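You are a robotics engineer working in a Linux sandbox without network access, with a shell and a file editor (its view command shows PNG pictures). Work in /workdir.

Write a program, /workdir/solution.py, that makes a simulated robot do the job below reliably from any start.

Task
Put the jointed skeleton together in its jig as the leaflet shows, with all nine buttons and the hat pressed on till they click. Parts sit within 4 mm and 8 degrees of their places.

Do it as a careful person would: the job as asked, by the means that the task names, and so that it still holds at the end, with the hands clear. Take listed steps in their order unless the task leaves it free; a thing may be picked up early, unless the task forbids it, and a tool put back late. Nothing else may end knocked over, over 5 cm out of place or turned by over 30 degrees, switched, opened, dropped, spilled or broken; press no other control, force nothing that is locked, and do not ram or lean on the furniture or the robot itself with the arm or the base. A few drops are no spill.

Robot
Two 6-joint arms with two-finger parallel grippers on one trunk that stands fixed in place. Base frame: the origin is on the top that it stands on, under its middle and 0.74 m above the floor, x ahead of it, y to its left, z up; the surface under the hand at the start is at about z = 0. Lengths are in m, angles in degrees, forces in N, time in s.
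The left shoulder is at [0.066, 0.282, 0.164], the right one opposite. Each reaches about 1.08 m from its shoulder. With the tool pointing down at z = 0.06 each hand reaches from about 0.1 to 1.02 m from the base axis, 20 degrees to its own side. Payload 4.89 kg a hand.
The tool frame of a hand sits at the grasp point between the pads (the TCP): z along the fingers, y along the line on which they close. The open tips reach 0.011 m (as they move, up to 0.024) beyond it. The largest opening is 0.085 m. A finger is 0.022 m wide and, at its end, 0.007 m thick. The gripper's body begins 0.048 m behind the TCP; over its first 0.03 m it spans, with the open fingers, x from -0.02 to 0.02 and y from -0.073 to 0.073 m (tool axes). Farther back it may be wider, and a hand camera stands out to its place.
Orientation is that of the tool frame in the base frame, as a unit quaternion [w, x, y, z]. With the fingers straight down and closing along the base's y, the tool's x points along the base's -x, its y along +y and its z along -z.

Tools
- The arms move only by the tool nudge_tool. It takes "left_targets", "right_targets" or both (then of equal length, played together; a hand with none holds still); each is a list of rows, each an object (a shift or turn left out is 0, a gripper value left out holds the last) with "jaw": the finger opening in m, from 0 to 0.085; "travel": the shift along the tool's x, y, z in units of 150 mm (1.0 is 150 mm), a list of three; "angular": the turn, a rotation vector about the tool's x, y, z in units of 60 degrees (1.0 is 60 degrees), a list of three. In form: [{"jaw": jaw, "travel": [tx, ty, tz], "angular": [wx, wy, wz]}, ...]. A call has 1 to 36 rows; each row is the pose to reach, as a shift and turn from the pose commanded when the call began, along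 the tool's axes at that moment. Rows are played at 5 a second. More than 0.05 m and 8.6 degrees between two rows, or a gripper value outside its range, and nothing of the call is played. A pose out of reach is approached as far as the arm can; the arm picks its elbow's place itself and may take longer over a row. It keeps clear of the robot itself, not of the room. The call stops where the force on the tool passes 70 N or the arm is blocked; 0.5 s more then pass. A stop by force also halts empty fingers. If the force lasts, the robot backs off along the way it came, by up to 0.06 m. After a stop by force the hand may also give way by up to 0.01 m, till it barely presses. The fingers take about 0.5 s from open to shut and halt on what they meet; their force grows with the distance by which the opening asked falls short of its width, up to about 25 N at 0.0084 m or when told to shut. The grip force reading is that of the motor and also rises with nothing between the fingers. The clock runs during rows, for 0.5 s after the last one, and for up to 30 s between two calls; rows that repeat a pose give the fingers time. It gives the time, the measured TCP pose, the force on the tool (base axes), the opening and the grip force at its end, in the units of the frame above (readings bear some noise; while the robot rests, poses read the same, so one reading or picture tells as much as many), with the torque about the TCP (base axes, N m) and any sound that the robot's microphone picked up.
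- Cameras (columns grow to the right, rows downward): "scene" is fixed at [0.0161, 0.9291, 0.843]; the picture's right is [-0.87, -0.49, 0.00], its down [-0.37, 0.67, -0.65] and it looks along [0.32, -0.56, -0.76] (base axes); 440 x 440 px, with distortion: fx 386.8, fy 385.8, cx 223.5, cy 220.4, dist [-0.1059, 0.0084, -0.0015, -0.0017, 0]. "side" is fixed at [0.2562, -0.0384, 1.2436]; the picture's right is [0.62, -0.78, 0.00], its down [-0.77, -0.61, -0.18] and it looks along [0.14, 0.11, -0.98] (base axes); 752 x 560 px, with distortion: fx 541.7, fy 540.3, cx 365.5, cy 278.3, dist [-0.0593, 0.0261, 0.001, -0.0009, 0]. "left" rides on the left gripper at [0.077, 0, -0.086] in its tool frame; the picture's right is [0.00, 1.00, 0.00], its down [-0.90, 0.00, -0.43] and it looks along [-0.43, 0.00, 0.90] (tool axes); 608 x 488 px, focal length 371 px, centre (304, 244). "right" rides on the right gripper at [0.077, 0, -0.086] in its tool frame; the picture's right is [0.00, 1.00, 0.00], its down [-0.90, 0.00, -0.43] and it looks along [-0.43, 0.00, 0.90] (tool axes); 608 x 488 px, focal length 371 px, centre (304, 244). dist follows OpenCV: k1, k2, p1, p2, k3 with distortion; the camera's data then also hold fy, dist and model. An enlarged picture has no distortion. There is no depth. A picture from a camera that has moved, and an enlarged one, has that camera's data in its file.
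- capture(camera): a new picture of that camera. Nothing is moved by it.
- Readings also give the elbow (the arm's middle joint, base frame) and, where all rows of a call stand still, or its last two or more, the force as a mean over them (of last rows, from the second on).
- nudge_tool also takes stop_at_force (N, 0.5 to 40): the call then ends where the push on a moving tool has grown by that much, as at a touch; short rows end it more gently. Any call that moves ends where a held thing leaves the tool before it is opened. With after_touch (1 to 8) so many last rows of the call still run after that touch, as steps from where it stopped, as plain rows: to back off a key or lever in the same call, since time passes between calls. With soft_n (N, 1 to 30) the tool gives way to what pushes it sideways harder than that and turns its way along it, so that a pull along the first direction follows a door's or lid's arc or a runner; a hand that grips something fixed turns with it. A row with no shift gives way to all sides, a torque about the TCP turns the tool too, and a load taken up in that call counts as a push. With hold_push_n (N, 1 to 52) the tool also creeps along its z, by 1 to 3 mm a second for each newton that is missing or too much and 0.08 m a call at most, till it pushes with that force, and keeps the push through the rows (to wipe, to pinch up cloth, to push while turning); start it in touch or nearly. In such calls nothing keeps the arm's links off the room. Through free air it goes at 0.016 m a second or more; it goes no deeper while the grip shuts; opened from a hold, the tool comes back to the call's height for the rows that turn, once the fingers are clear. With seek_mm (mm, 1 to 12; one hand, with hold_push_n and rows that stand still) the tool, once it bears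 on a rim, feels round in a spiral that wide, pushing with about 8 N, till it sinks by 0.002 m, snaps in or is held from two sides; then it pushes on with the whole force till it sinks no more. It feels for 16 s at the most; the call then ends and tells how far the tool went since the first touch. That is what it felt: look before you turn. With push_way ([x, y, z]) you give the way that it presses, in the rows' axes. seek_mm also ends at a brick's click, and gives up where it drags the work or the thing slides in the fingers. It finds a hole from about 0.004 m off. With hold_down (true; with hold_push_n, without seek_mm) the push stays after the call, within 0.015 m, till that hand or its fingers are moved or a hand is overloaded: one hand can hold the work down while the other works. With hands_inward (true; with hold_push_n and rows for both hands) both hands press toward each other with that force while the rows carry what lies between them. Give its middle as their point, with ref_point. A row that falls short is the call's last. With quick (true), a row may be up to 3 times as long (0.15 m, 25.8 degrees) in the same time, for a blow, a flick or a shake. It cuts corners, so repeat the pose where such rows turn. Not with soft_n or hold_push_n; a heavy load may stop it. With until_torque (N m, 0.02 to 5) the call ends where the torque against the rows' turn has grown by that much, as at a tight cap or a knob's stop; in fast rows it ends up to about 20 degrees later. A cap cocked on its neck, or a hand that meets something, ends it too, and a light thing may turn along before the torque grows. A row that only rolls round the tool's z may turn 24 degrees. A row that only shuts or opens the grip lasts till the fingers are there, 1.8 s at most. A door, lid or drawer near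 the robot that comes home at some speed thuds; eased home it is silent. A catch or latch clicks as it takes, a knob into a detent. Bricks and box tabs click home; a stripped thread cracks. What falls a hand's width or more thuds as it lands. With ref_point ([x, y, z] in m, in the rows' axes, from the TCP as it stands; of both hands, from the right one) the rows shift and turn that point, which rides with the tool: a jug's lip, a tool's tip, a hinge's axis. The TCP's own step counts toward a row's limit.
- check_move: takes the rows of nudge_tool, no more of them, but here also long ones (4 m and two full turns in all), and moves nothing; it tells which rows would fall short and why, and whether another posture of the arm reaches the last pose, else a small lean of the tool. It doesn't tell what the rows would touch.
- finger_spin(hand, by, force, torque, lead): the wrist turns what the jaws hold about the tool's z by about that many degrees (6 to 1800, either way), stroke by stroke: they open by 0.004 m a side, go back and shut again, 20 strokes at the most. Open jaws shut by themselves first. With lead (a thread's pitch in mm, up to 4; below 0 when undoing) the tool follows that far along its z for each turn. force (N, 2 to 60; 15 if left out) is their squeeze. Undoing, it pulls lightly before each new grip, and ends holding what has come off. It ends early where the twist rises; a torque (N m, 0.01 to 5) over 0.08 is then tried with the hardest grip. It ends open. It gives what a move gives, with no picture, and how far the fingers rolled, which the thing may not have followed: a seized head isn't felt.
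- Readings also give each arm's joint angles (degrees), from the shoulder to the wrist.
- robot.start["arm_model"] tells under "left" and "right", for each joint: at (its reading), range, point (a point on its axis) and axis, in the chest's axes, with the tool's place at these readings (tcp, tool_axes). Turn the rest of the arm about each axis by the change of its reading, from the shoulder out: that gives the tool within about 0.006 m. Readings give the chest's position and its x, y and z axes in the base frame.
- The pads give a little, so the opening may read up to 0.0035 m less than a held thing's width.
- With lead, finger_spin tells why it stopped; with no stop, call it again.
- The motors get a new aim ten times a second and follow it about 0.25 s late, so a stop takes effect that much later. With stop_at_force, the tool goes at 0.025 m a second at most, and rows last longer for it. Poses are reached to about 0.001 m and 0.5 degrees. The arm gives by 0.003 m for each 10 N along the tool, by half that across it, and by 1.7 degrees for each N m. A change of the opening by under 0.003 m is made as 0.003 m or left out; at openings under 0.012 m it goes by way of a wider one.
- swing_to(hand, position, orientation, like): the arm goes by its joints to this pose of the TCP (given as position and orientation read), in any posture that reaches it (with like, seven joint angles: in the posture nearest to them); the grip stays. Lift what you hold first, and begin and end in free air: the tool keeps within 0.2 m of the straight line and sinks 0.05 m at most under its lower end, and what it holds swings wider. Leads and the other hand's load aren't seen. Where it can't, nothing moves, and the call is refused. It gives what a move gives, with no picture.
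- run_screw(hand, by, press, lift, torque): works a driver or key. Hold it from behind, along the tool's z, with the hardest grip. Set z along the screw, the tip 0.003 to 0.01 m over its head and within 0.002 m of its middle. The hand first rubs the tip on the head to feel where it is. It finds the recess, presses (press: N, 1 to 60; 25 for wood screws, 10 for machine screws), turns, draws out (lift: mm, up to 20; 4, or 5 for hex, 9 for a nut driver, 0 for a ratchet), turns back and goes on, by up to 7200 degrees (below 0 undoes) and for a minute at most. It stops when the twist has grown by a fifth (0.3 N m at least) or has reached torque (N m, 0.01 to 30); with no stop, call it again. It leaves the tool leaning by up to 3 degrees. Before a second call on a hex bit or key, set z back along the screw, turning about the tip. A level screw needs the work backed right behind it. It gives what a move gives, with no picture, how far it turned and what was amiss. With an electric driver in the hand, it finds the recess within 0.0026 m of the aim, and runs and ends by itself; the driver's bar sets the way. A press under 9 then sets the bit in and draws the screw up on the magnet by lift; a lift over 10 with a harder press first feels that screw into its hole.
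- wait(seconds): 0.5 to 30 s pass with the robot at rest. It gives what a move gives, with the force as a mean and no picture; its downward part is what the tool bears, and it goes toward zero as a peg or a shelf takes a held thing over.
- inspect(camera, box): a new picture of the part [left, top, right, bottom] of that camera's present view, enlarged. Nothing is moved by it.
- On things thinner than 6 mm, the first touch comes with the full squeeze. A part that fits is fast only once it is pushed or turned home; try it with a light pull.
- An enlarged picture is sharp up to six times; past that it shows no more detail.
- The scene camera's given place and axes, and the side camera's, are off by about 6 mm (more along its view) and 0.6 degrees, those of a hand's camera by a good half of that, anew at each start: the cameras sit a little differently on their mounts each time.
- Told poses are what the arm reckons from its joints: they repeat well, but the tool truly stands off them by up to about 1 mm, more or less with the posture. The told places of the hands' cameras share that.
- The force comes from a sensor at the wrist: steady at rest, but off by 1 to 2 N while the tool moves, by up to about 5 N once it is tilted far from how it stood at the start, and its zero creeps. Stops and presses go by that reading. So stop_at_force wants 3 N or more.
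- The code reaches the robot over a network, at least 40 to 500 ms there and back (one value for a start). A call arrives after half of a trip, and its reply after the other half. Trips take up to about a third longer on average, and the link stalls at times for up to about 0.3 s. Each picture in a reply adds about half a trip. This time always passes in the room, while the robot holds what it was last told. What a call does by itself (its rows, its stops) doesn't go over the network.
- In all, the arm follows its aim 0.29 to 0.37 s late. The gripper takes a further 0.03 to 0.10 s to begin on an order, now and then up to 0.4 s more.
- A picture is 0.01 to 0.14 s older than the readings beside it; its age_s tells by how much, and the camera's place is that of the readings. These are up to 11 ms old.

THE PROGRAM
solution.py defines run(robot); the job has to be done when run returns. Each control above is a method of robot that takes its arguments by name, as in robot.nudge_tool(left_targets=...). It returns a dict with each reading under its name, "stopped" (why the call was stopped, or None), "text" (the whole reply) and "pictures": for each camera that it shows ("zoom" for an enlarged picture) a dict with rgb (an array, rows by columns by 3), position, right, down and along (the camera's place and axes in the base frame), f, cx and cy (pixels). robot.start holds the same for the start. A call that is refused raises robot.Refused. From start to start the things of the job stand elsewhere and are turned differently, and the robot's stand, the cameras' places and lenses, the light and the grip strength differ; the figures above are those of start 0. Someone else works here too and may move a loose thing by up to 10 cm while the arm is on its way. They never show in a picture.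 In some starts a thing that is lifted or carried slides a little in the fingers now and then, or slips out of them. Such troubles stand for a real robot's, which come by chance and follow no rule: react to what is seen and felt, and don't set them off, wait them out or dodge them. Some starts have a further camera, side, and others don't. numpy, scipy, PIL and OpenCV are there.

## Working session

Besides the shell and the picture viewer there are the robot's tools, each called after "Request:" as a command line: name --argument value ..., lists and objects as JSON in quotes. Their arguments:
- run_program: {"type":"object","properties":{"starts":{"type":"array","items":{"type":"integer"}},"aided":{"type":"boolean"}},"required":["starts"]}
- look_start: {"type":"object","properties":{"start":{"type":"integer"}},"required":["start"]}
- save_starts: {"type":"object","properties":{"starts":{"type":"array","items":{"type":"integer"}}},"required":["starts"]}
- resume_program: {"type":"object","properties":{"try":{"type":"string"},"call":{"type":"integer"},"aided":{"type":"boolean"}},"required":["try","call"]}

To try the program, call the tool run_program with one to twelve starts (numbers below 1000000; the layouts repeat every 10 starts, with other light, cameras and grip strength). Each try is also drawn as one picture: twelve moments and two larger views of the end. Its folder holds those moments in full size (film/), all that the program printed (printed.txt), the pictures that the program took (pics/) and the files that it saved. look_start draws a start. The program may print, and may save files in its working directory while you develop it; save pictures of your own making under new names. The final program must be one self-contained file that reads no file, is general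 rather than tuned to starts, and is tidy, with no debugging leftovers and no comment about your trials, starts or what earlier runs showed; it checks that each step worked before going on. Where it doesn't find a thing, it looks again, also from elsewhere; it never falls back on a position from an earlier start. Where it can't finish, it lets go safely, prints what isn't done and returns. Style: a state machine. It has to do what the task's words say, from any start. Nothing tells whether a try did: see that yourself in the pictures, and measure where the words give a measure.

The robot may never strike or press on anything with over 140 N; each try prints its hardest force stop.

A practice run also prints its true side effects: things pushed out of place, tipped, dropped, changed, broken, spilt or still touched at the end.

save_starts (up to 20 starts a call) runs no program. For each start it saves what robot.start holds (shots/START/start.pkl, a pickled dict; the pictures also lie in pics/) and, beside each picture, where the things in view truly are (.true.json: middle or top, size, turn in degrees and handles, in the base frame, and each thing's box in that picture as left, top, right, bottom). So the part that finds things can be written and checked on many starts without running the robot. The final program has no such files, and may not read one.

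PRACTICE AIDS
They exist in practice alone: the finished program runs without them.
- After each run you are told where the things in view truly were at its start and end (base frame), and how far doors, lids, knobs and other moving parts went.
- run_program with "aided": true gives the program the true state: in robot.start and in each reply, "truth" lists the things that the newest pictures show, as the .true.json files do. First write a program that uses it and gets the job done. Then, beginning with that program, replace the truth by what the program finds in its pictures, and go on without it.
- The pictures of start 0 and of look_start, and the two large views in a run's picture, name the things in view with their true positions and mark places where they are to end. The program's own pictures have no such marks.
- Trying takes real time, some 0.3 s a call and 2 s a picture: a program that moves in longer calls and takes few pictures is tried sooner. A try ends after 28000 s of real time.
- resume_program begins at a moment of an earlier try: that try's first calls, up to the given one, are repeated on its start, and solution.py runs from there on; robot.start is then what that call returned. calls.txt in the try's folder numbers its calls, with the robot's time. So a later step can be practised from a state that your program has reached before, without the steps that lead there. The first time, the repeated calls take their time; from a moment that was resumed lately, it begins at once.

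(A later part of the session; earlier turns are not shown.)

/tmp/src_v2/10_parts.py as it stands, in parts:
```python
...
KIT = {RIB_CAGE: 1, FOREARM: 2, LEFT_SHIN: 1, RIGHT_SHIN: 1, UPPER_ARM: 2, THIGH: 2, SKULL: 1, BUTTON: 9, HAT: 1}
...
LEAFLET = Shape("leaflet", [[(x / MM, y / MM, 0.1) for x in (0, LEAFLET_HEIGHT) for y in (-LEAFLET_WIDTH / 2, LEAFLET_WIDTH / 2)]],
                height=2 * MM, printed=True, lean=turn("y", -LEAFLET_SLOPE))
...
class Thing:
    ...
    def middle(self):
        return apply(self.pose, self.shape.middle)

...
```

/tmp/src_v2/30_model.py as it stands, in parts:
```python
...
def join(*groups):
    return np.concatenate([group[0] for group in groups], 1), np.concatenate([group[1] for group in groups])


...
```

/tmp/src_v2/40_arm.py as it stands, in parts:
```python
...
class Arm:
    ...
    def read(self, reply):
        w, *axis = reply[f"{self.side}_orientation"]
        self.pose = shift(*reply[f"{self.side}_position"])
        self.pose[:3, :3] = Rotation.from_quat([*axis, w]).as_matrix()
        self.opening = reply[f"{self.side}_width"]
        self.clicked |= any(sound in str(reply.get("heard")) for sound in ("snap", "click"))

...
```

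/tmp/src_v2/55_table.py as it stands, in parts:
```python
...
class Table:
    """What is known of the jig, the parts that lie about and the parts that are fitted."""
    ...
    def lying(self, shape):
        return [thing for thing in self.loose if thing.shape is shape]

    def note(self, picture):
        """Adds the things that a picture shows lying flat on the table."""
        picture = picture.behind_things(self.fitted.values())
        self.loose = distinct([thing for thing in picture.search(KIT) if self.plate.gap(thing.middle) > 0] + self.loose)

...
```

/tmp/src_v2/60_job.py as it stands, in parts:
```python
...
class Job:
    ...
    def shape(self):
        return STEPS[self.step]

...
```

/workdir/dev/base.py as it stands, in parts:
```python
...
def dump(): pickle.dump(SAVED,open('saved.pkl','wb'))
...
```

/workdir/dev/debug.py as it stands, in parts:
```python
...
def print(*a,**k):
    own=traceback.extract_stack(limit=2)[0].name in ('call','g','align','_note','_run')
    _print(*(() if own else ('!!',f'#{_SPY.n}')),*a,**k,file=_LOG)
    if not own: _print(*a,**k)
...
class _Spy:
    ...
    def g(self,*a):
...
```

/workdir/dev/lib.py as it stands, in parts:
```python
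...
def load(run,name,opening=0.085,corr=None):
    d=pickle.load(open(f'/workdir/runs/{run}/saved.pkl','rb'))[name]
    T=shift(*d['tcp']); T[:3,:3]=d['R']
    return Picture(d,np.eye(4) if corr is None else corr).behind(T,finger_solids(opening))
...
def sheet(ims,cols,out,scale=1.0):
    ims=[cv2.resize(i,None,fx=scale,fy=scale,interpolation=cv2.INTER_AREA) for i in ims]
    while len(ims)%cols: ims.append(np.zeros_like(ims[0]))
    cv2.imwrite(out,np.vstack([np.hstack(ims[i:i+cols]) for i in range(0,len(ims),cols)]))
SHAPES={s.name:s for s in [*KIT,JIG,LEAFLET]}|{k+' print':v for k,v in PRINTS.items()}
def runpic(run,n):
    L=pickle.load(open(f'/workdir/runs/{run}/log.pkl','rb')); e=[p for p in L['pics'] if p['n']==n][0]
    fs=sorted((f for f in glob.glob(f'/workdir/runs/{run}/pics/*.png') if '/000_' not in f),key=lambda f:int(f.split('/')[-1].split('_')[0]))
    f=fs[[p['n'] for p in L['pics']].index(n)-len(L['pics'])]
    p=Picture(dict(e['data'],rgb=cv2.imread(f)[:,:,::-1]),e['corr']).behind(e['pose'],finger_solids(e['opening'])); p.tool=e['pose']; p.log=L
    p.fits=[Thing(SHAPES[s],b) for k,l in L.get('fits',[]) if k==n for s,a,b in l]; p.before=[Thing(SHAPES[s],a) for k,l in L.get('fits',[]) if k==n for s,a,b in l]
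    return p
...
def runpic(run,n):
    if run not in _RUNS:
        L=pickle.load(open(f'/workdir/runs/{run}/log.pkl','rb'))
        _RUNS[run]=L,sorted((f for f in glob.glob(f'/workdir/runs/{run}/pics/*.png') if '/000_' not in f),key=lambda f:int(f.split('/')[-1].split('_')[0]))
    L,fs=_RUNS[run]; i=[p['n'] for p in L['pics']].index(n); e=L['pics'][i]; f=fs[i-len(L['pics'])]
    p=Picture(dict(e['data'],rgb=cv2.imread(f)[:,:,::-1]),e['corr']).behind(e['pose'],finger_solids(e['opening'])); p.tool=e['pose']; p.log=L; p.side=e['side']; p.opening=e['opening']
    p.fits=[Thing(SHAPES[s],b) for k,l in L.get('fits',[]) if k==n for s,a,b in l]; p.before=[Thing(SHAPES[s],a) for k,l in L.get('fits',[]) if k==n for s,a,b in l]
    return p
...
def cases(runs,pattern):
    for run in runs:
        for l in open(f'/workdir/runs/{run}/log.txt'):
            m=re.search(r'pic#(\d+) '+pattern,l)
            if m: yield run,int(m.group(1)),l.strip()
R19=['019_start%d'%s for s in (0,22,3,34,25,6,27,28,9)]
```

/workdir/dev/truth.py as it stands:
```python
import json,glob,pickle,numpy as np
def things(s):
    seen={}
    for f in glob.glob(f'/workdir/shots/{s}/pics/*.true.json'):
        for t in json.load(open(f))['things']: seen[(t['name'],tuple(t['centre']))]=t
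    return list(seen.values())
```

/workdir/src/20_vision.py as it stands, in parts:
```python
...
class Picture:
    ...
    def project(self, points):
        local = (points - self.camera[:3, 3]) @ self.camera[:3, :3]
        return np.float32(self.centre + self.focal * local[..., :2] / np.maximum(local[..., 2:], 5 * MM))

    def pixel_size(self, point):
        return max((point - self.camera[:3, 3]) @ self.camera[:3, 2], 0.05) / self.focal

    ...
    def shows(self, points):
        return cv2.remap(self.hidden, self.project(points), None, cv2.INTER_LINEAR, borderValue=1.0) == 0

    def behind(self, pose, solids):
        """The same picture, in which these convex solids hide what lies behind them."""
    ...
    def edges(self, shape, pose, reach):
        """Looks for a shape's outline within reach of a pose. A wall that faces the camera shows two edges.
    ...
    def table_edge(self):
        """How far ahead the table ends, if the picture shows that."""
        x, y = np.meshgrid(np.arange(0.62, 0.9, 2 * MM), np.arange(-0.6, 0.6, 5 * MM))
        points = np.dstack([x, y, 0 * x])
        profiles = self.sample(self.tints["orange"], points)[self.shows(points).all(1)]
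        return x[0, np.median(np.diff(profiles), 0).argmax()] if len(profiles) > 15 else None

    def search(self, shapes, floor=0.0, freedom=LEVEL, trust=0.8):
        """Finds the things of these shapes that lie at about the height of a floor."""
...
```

View /tmp/g.png

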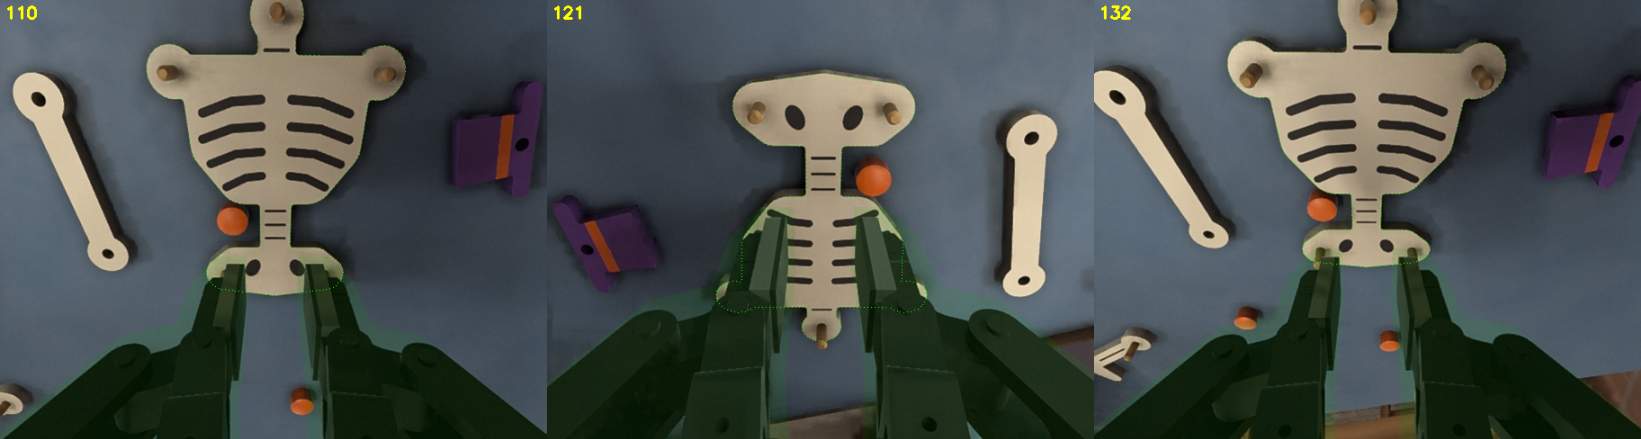

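```bash
cd /workdir; grep -c "^\[" runs/019_start41/log.txt; grep '^!!' runs/019_start41/log.txt | cut -c1-120 | head; cat > dev/t_survey.py <<'E'
exec(open('/workdir/dev/lib.py').read())
out={}
for run in (sys.argv[1:] or R19):
    L=pickle.load(open(f'runs/{run}/log.pkl','rb')); n0=min(L['states']); S=L['states'][n0]
    T=Table(); T.jig=S['jig']; t0=time.time(); k=0; edges=[]
    for e in L['pics'][1:]:
        if e['n']<=n0 and e['pose'][2,3]>0.29:
            p=runpic(run,e['n']); p.camera=p.told@S['corr'][e['side']]
            p=p.behind(S['leaflet'],LEAFLET.solids); T.note(p); k+=1
            if p.focal<380: edges.append(p.table_edge())
    print(run,k,f'{time.time()-t0:.0f}s',{s.name:len(T.lying(s)) for s in KIT if len(T.lying(s))!=KIT[s]},'min trust',round(min(t.trust for t in T.loose),2),[round(e,3) for e in edges if e],S['wall'])
    out[run]=dict(S,loose=[(t.shape.name,t.pose,t.match,t.share,t.askew) for t in T.loose])
pickle.dump(out,open('/tmp/layouts.pkl','wb'))
E
python3 dev/t_survey.py
```

```text
2020
Still running in the background as job /tmp/bash_jobs.1000/393e00bec0fc (pid 4812).
```

```bash
sleep 5; cat /tmp/bash_jobs.1000/393e00bec0fc/stdout; top -bn1 | head -15
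```

```text
2020
top - 10:11:49 up 10:07,  0 users,  load average: 1.07, 0.91, 0.54
Tasks: 83 total, 2 running, 81 sleep, 0 d-sleep, 0 stopped, 0 zombie
%Cpu(s): 53.7 us,  2.4 sy,  0.0 ni, 43.9 id,  0.0 wa,  0.0 hi,  0.0 si,  0.0 st 
MiB Mem :   3984.7 total,   3388.9 free,    465.9 used,    382.3 buff/cache     
MiB Swap:      0.0 total,      0.0 free,      0.0 used.   3518.8 avail Mem 

  PID USER      PR  NI    VIRT    RES    SHR S  %CPU  %MEM     TIME+ COMMAND
 4819 agent     20   0  608464 152944  50896 R 103.2   3.7   9:54.49 python3.13
    1 root      10 -10   65708  13224   9928 S   4.9   0.3   3:51.67 process_a+
  440 root      20   0   20648  15040   5552 S   4.9   0.4   8:13.54 python3.13
    2 root      20   0       0      0      0 S   0.0   0.0   0:00.01 kthreadd
    3 root      20   0       0      0      0 S   0.0   0.0   0:00.00 pool_work+
    4 root       0 -20       0      0      0 I   0.0   0.0   0:00.00 kworker/R+
    5 root       0 -20       0      0      0 I   0.0   0.0   0:00.00 kworker/R+
    6 root       0 -20       0      0      0 I   0.0   0.0   0:00.00 kworker/R+
```

```bash
sleep 45; cat /tmp/bash_jobs.1000/393e00bec0fc/stdout; cd /workdir; cat > /tmp/a.py <<'E'
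exec(open('/workdir/dev/lib.py').read())
import cProfile,pstats
run='019_start34'; p=runpic(run,65); S=p.log['states'][72]; T=Table(); T.jig=S['jig']
cProfile.run('T.note(p)','/tmp/prof'); pstats.Stats('/tmp/prof').sort_stats('tottime').print_stats(8)
E
python3 /tmp/a.py | cut -c1-150 | head -24
```

```text
2020
019_start0 10 69s {} min trust 0.87 [np.float64(0.786), np.float64(0.786)] 0.7880000000000001
019_start22 12 75s {'button': 10} min trust 0.93 [np.float64(0.788), np.float64(0.788)] 0.7900000000000001
019_start3 17 67s {} min trust 0.94 [np.float64(0.738), np.float64(0.738)] 0.7380000000000001
019_start34 12 66s {'button': 11} min trust 0.89 [np.float64(0.788), np.float64(0.786)] 0.7880000000000001
019_start25 17 76s {'button': 11} min trust 0.87 [np.float64(0.788), np.float64(0.788)] 0.7900000000000001
019_start6 10 61s {} min trust 0.91 [np.float64(0.788), np.float64(0.788)] 0.7900000000000001
019_start27 10 59s {} min trust 0.94 [np.float64(0.788), np.float64(0.786)] 0.7880000000000001
019_start28 16 69s {'button': 11} min trust 0.94 [np.float64(0.788), np.float64(0.788)] 0.7900000000000001
019_start9 14 64s {'button': 10} min trust 0.9 [np.float64(0.786), np.float64(0.786)] 0.7880000000000001
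Fri Dec 25 10:12:49 2026    /tmp/prof

         296650 function calls in 6.210 seconds

   Ordered by: internal time
   List reduced from 217 to 8 due to restriction <8>

   ncalls  tottime  percall  cumtime  percall filename:lineno(function)
      582    4.695    0.008    4.695    0.008 {filter2D}
     2643    0.444    0.000    0.444    0.000 /workdir/src/20_vision.py:43(project)
     5981    0.156    0.000    0.156    0.000 {method 'reduce' of 'numpy.ufunc' objects}
      516    0.106    0.000    4.811    0.009 {built-in method builtins.sum}
     2643    0.093    0.000    0.093    0.000 {remap}
      525    0.088    0.000    0.514    0.001 /workdir/src/20_vision.py:73(edges)
        9    0.039    0.004    5.070    0.563 /workdir/src/20_vision.py:140(best_matches)
```

```bash
cd /workdir; cat > /tmp/a.py <<'E'
exec(open('/workdir/dev/lib.py').read())
LY=pickle.load(open('/tmp/layouts.pkl','rb')); ims=[]
for run,S in LY.items():
    B=[Thing(SHAPES[a],b,*c) for a,b,*c in S['loose'] if a=='button']
    if len(B)==9: continue
    L=pickle.load(open(f'runs/{run}/log.pkl','rb')); n0=min(L['states']); P=[]
    for e in L['pics'][1:]:
        if e['n']<=n0 and e['pose'][2,3]>0.29:
            p=runpic(run,e['n']); p.camera=p.told@S['corr'][e['side']]; P.append(p.behind(S['leaflet'],LEAFLET.solids))
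    row=[]
    for t in sorted(B,key=lambda t:t.trust):
        V=[p for p in P if p.shows(t.middle[None,None])[0,0]]
        p=min(V,key=lambda p:p.pixel_size(t.middle)); u=p.project(t.middle); r=0.025/p.pixel_size(t.middle)
        im=cv2.warpAffine(np.uint8(p.rgb[...,::-1]),np.float32([[70/r,0,70-u[0]*70/r],[0,70/r,70-u[1]*70/r]]),(140,140),flags=cv2.INTER_CUBIC)
        cv2.putText(im,f'{t.middle[0]*1e3:.0f},{t.middle[1]*1e3:.0f} {t.trust:.2f}',(2,14),0,0.45,(0,255,255),1); row.append(im)
    while len(row)<11: row.append(np.zeros((140,140,3),np.uint8))
    ims+=row
sheet(ims,11,'/tmp/g.png')
E
python3 /tmp/a.py
```

```text
(no output)
```

View /tmp/g.png

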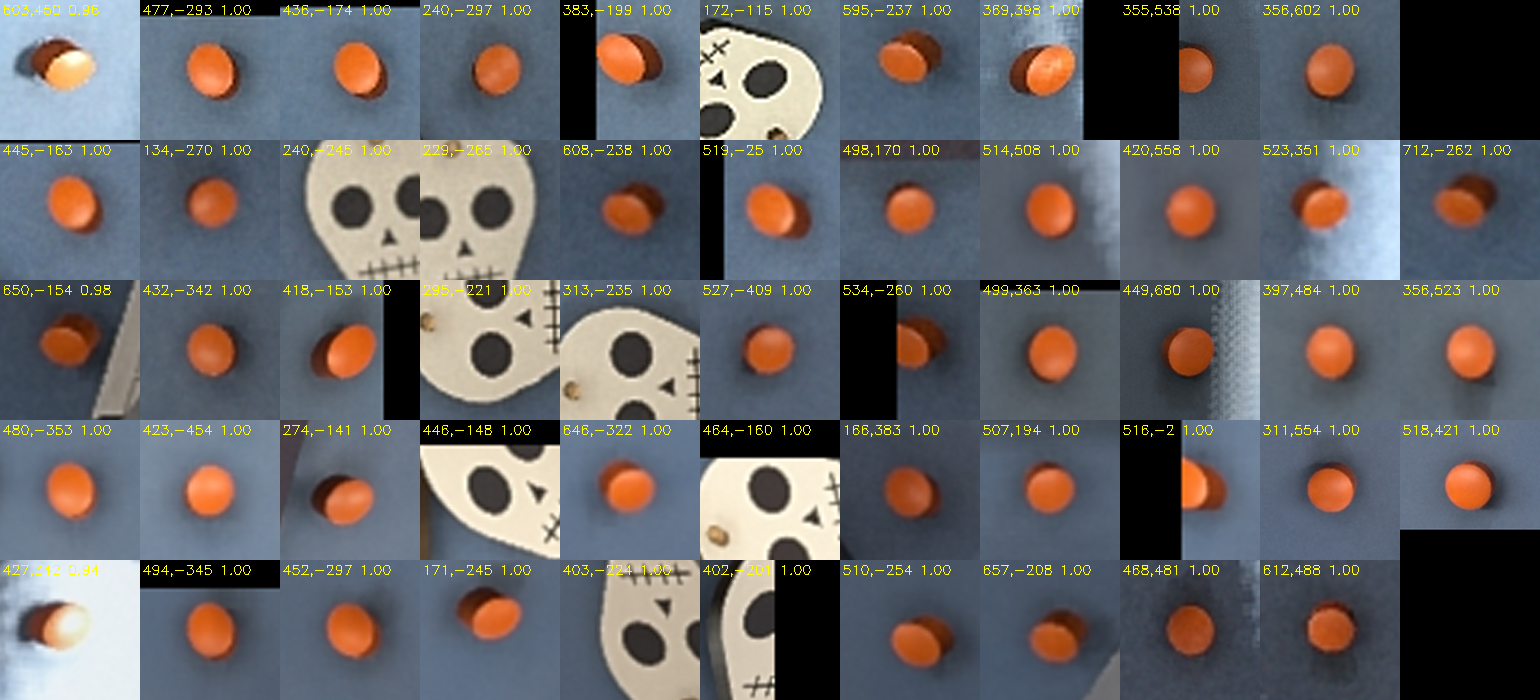

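```bash
cd /workdir; cat > solution.py <<'E'
def run(robot):
    print({k:v for k,v in robot.start.items() if k.startswith(('left','right')) or k=='text'})
    rows=[{"travel":[0,0,-0.08*(i+1)]} for i in range(5)]
    print(robot.check_move(left_targets=rows)['text'])
    print(robot.nudge_tool(left_targets=rows+rows[-1:])['text'])
E
```

```text
(no output)
```

Request:
resume_program --try "019_start22" --call 574

```text
start 22: the program ran to its end; ended at 1305 s after 2 calls; force stops 0; side effects: none; picture: runs/020_start22/film.png
truly, at the start (base frame, m): rib cage middle [0.238, 0.418, 0.011], turned 112.0 degrees; forearm bone middle [0.565, 0.362, 0.011], turned 147.0 degrees; shin bone middle [0.486, 0.533, 0.011], turned -122.0 degrees; forearm bone middle [0.599, -0.44, 0.011], turned -6.0 degrees; shin bone middle [0.248, -0.247, 0.011], turned 83.0 degrees; skull middle [0.168, -0.099, 0.007], turned 138.0 degrees; upper arm bone middle [0.232, 0.629, 0.004], turned -158.0 degrees; thigh bone middle [0.45, 0.403, 0.004], turned 143.0 degrees; upper arm bone middle [0.502, -0.045, 0.004], turned 173.0 degrees; thigh bone middle [0.59, -0.349, 0.004], turned 99.0 degrees; orange button middle [0.6, 0.452, 0.006], turned 163.0 degrees; orange button middle [0.355, 0.601, 0.006], turned -14.0 degrees; orange button middle [0.353, 0.538, 0.006], turned -155.0 degrees; orange button middle [0.367, 0.398, 0.006], turned 118.0 degrees; orange button middle [0.475, -0.293, 0.006], turned -151.0 degrees; orange button middle [0.238, -0.299, 0.006], turned 10.0 degrees
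truly, at the end (base frame, m): rib cage middle [0.345, 0.129, 0.02], turned 0.0 degrees; forearm bone middle [0.448, 0.092, 0.02], turned 14.0 degrees; shin bone middle [0.286, -0.046, 0.02], turned 6.0 degrees; forearm bone middle [0.244, 0.092, 0.02], turned -8.0 degrees; shin bone middle [0.404, -0.046, 0.02], turned -6.0 degrees; skull middle [0.346, 0.227, 0.024], turned -1.0 degrees; upper arm bone middle [0.274, 0.15, 0.021], turned 132.0 degrees; thigh bone middle [0.305, 0.028, 0.021], turned 163.0 degrees; upper arm bone middle [0.416, 0.15, 0.021], turned -133.0 degrees; thigh bone middle [0.385, 0.028, 0.021], turned -163.0 degrees; orange button middle [0.317, 0.067, 0.031], turned 105.0 degrees; orange button middle [0.44, 0.127, 0.031], turned -104.0 degrees; orange button middle [0.249, 0.128, 0.031], turned 115.0 degrees; orange button middle [0.391, 0.173, 0.031], turned 118.0 degrees; orange button middle [0.475, -0.293, 0.006], turned -151.0 degrees; orange button middle [0.373, 0.067, 0.031], turned 41.0 degrees
386, 0.3199]\nright_orientation: [-0.001, 0.501, 0.866, -0.002]\nright_contact_force: [0.1, 0.0, 0.1]\nright_mean force: [-0.01, -0.06, 0.02]\nright_moment: [-0.03, 0.0, 0.04]\nright_width: 0.0227\nright_finger_force: 0.1\nright_joint angles: [-59.8, -22.3, 0.0, 111.7, 89.3, 90.2, 0.3]\nright_elbow: [-0.0152, -0.2771, 0.5568]\nleft joints allow a turn about the tool's z of: [150.0, -190.0]\nchest position: [0.0001, 0.0, 0.164]\nchest axes: [[1.0, 0.0, 0.0], [0.0, 1.0, 0.0], [0.0, 0.0, 1.0]]", 'left_position': [0.5959, -0.2388, 0.0363], 'left_orientation': [-0.115, 0.495, 0.859, 0.066], 'left_contact_force': [0.3, -1.1, -0.1], 'left_mean force': [0.07, -1.17, 0.45], 'left_moment': [0.11, 0.05, 0.0], 'left_width': 0.0227, 'left_finger_force':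 0.0, 'left_joint angles': [43.0, 78.3, 0.0, 5.0, 68.7, 94.4, -16.3], 'left_elbow': [0.3591, 0.1308, 0.2502], 'right_position': [0.3411, -0.6386, 0.3199], 'right_orientation': [-0.001, 0.501, 0.866, -0.002], 'right_contact_force': [0.1, 0.0, 0.1], 'right_mean force': [-0.01, -0.06, 0.02], 'right_moment': [-0.03, 0.0, 0.04], 'right_width': 0.0227, 'right_finger_force': 0.1, 'right_joint angles': [-59.8, -22.3, 0.0, 111.7, 89.3, 90.2, 0.3], 'right_elbow': [-0.0152, -0.2771, 0.5568], "left joints allow a turn about the tool's z of": [150.0, -190.0]}
left hand would fall short: row 1, 2, 3, 4, 5 (row 1: joint 3 at its end (1 is at the shoulder); short by 0.007 m and 0.0 degrees; no clear posture reaches the last pose from here; it does with the tool turned by [-8.0, -28.0, -6.0] degrees about the base axes)
clock: 1304.5
left_position: [0.596, -0.2395, 0.0421]
left_orientation: [-0.113, 0.495, 0.859, 0.065]
left_contact_force: [0.0, -0.9, -0.1]
left_moment: [0.08, 0.02, 0.0]
left_width: 0.0227
left_finger_force: 0.0
left_joint angles: [43.1, 79.8, 0.0, 1.2, 66.5, 94.3, -16.3]
left_elbow: [0.3611, 0.1289, 0.2389]
left hand out of reach, approached as far as the arm can: row 1 (row 1: joint 3 at its end (1 is at the shoulder); short by 0.007 m and 0.0 degrees)
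right_position: [0.3411, -0.6386, 0.3199]
right_orientation: [-0.001, 0.501, 0.866, -0.002]
right_contact_force: [0.1, -0.1, -0.1]
right_moment: [0.0, 0.0, 0.03]
right_width: 0.0227
right_finger_force: 0.0
right_joint angles: [-59.8, -22.3, 0.0, 111.7, 89.3, 90.2, 0.3]
right_elbow: [-0.0152, -0.2771, 0.5568]
left joints allow a turn about the tool's z of: [150.0, -190.0]
chest position: [0.0001, 0.0, 0.164]
chest axes: [[1.0, 0.0, 0.0], [0.0, 1.0, 0.0], [0.0, 0.0, 1.0]]
```

```bash
cd /workdir; cat > /tmp/a.py <<'E'
exec(open('/workdir/dev/lib.py').read())
from collections import defaultdict
D=defaultdict(list)
for run,n,l in cases(R19,''):
    m=re.search(r'pic#\d+ (\w+)/([\w ]+): .*match=([\d.]+) share=([\d.]+)',l)
    if m and m.group(2)!='button': D[m.group(1),m.group(2).replace('left ','').replace('right ','')].append((float(m.group(3)),run[9:],n))
for k,v in sorted(D.items()):
    print(k,len(v),' '.join(f'{a:.2f}({b}:{c})' for a,b,c in sorted(v)[:5]))
E
python3 /tmp/a.py; grep -h "check/" runs/019_start{0,22,3,34,25,6,27,28,9}/log.txt | grep -v -e assembly -e button | python3 -c "
import sys,re,numpy as np
A=[]
for l in sys.stdin:
    m=re.search(r'd=\[(.*?)\] rot=\[(.*?)\]',l); A.append([*map(float,m.group(1).split()),*map(float,m.group(2).split())])
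A=np.array(A); print(len(A),A.mean(0).round(2),A.std(0).round(2),np.abs(A).max(0).round(2))"
```

```text
('approach', 'forearm') 23 0.00(25:254) 0.00(6:139) 0.92(25:245) 0.92(9:121) 0.93(22:126)
('approach', 'rib cage') 22 0.09(3:94) 0.09(34:79) 0.95(6:76) 0.96(0:75) 0.96(34:94)
('approach', 'shin') 26 0.09(22:156) 0.97(34:154) 0.97(9:183) 0.98(0:150) 0.98(0:173)
('approach', 'skull') 19 0.99(25:525) 0.99(34:339) 0.99(34:359) 0.99(34:378) 0.99(34:399)
('approach', 'thigh') 20 0.97(9:336) 0.99(3:413) 0.99(34:248) 1.00(0:239) 1.00(0:264)
('approach', 'upper arm') 22 0.92(9:276) 0.93(25:440) 0.93(9:254) 0.95(9:298) 0.98(34:211)
('check', 'assembly') 139 0.67(3:605) 0.71(9:494) 0.75(27:282) 0.76(25:768) 0.77(27:324)
('check', 'forearm') 18 0.93(22:120) 0.94(0:108) 0.94(34:150) 0.95(25:240) 0.96(0:147)
('check', 'rib cage') 9 0.98(0:87) 0.98(27:89) 0.98(28:96) 0.98(3:230) 0.98(34:110)
('check', 'shin') 18 0.98(0:169) 0.98(9:200) 0.99(0:192) 0.99(22:180) 0.99(25:434)
('check', 'skull') 8 0.94(27:301) 0.96(28:286) 0.99(0:304) 0.99(22:341) 0.99(25:542)
('check', 'thigh') 18 0.94(27:260) 0.94(28:265) 0.94(6:303) 0.95(0:258) 0.95(0:282)
('check', 'upper arm') 18 0.94(0:235) 0.94(27:238) 0.94(3:410) 0.94(34:245) 0.94(6:270)
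('sight', 'assembly') 146 0.69(22:464) 0.70(9:509) 0.71(27:437) 0.72(3:571) 0.74(3:465)
('sight', 'forearm') 19 0.56(9:131) 0.84(3:242) 0.85(27:99) 0.85(9:110) 0.86(34:142)
('sight', 'rib cage') 10 0.48(6:86) 0.81(3:225) 0.98(0:82) 0.98(34:102) 0.99(27:81)
('sight', 'shin') 19 0.94(0:183) 0.94(27:140) 0.95(0:161) 0.95(22:172) 0.95(25:428)
('sight', 'skull') 18 0.46(34:388) 0.46(34:407) 0.48(34:468) 0.50(34:489) 0.50(34:510)
('sight', 'thigh') 20 0.85(22:297) 0.87(0:249) 0.87(34:276) 0.88(34:304) 0.89(27:251)
('sight', 'upper arm') 21 0.93(0:205) 0.94(9:262) 0.95(27:185) 0.96(22:218) 0.96(3:381)
('survey', 'leaflet') 18 1.00(0:26) 1.00(0:59) 1.00(22:27) 1.00(22:62) 1.00(25:27)
89 [ 0.32  0.03 -0.9  -0.04  0.48 -0.05] [0.4  0.37 0.62 0.32 0.31 0.29] [1.2  1.4  2.44 0.81 1.35 1.77]
```

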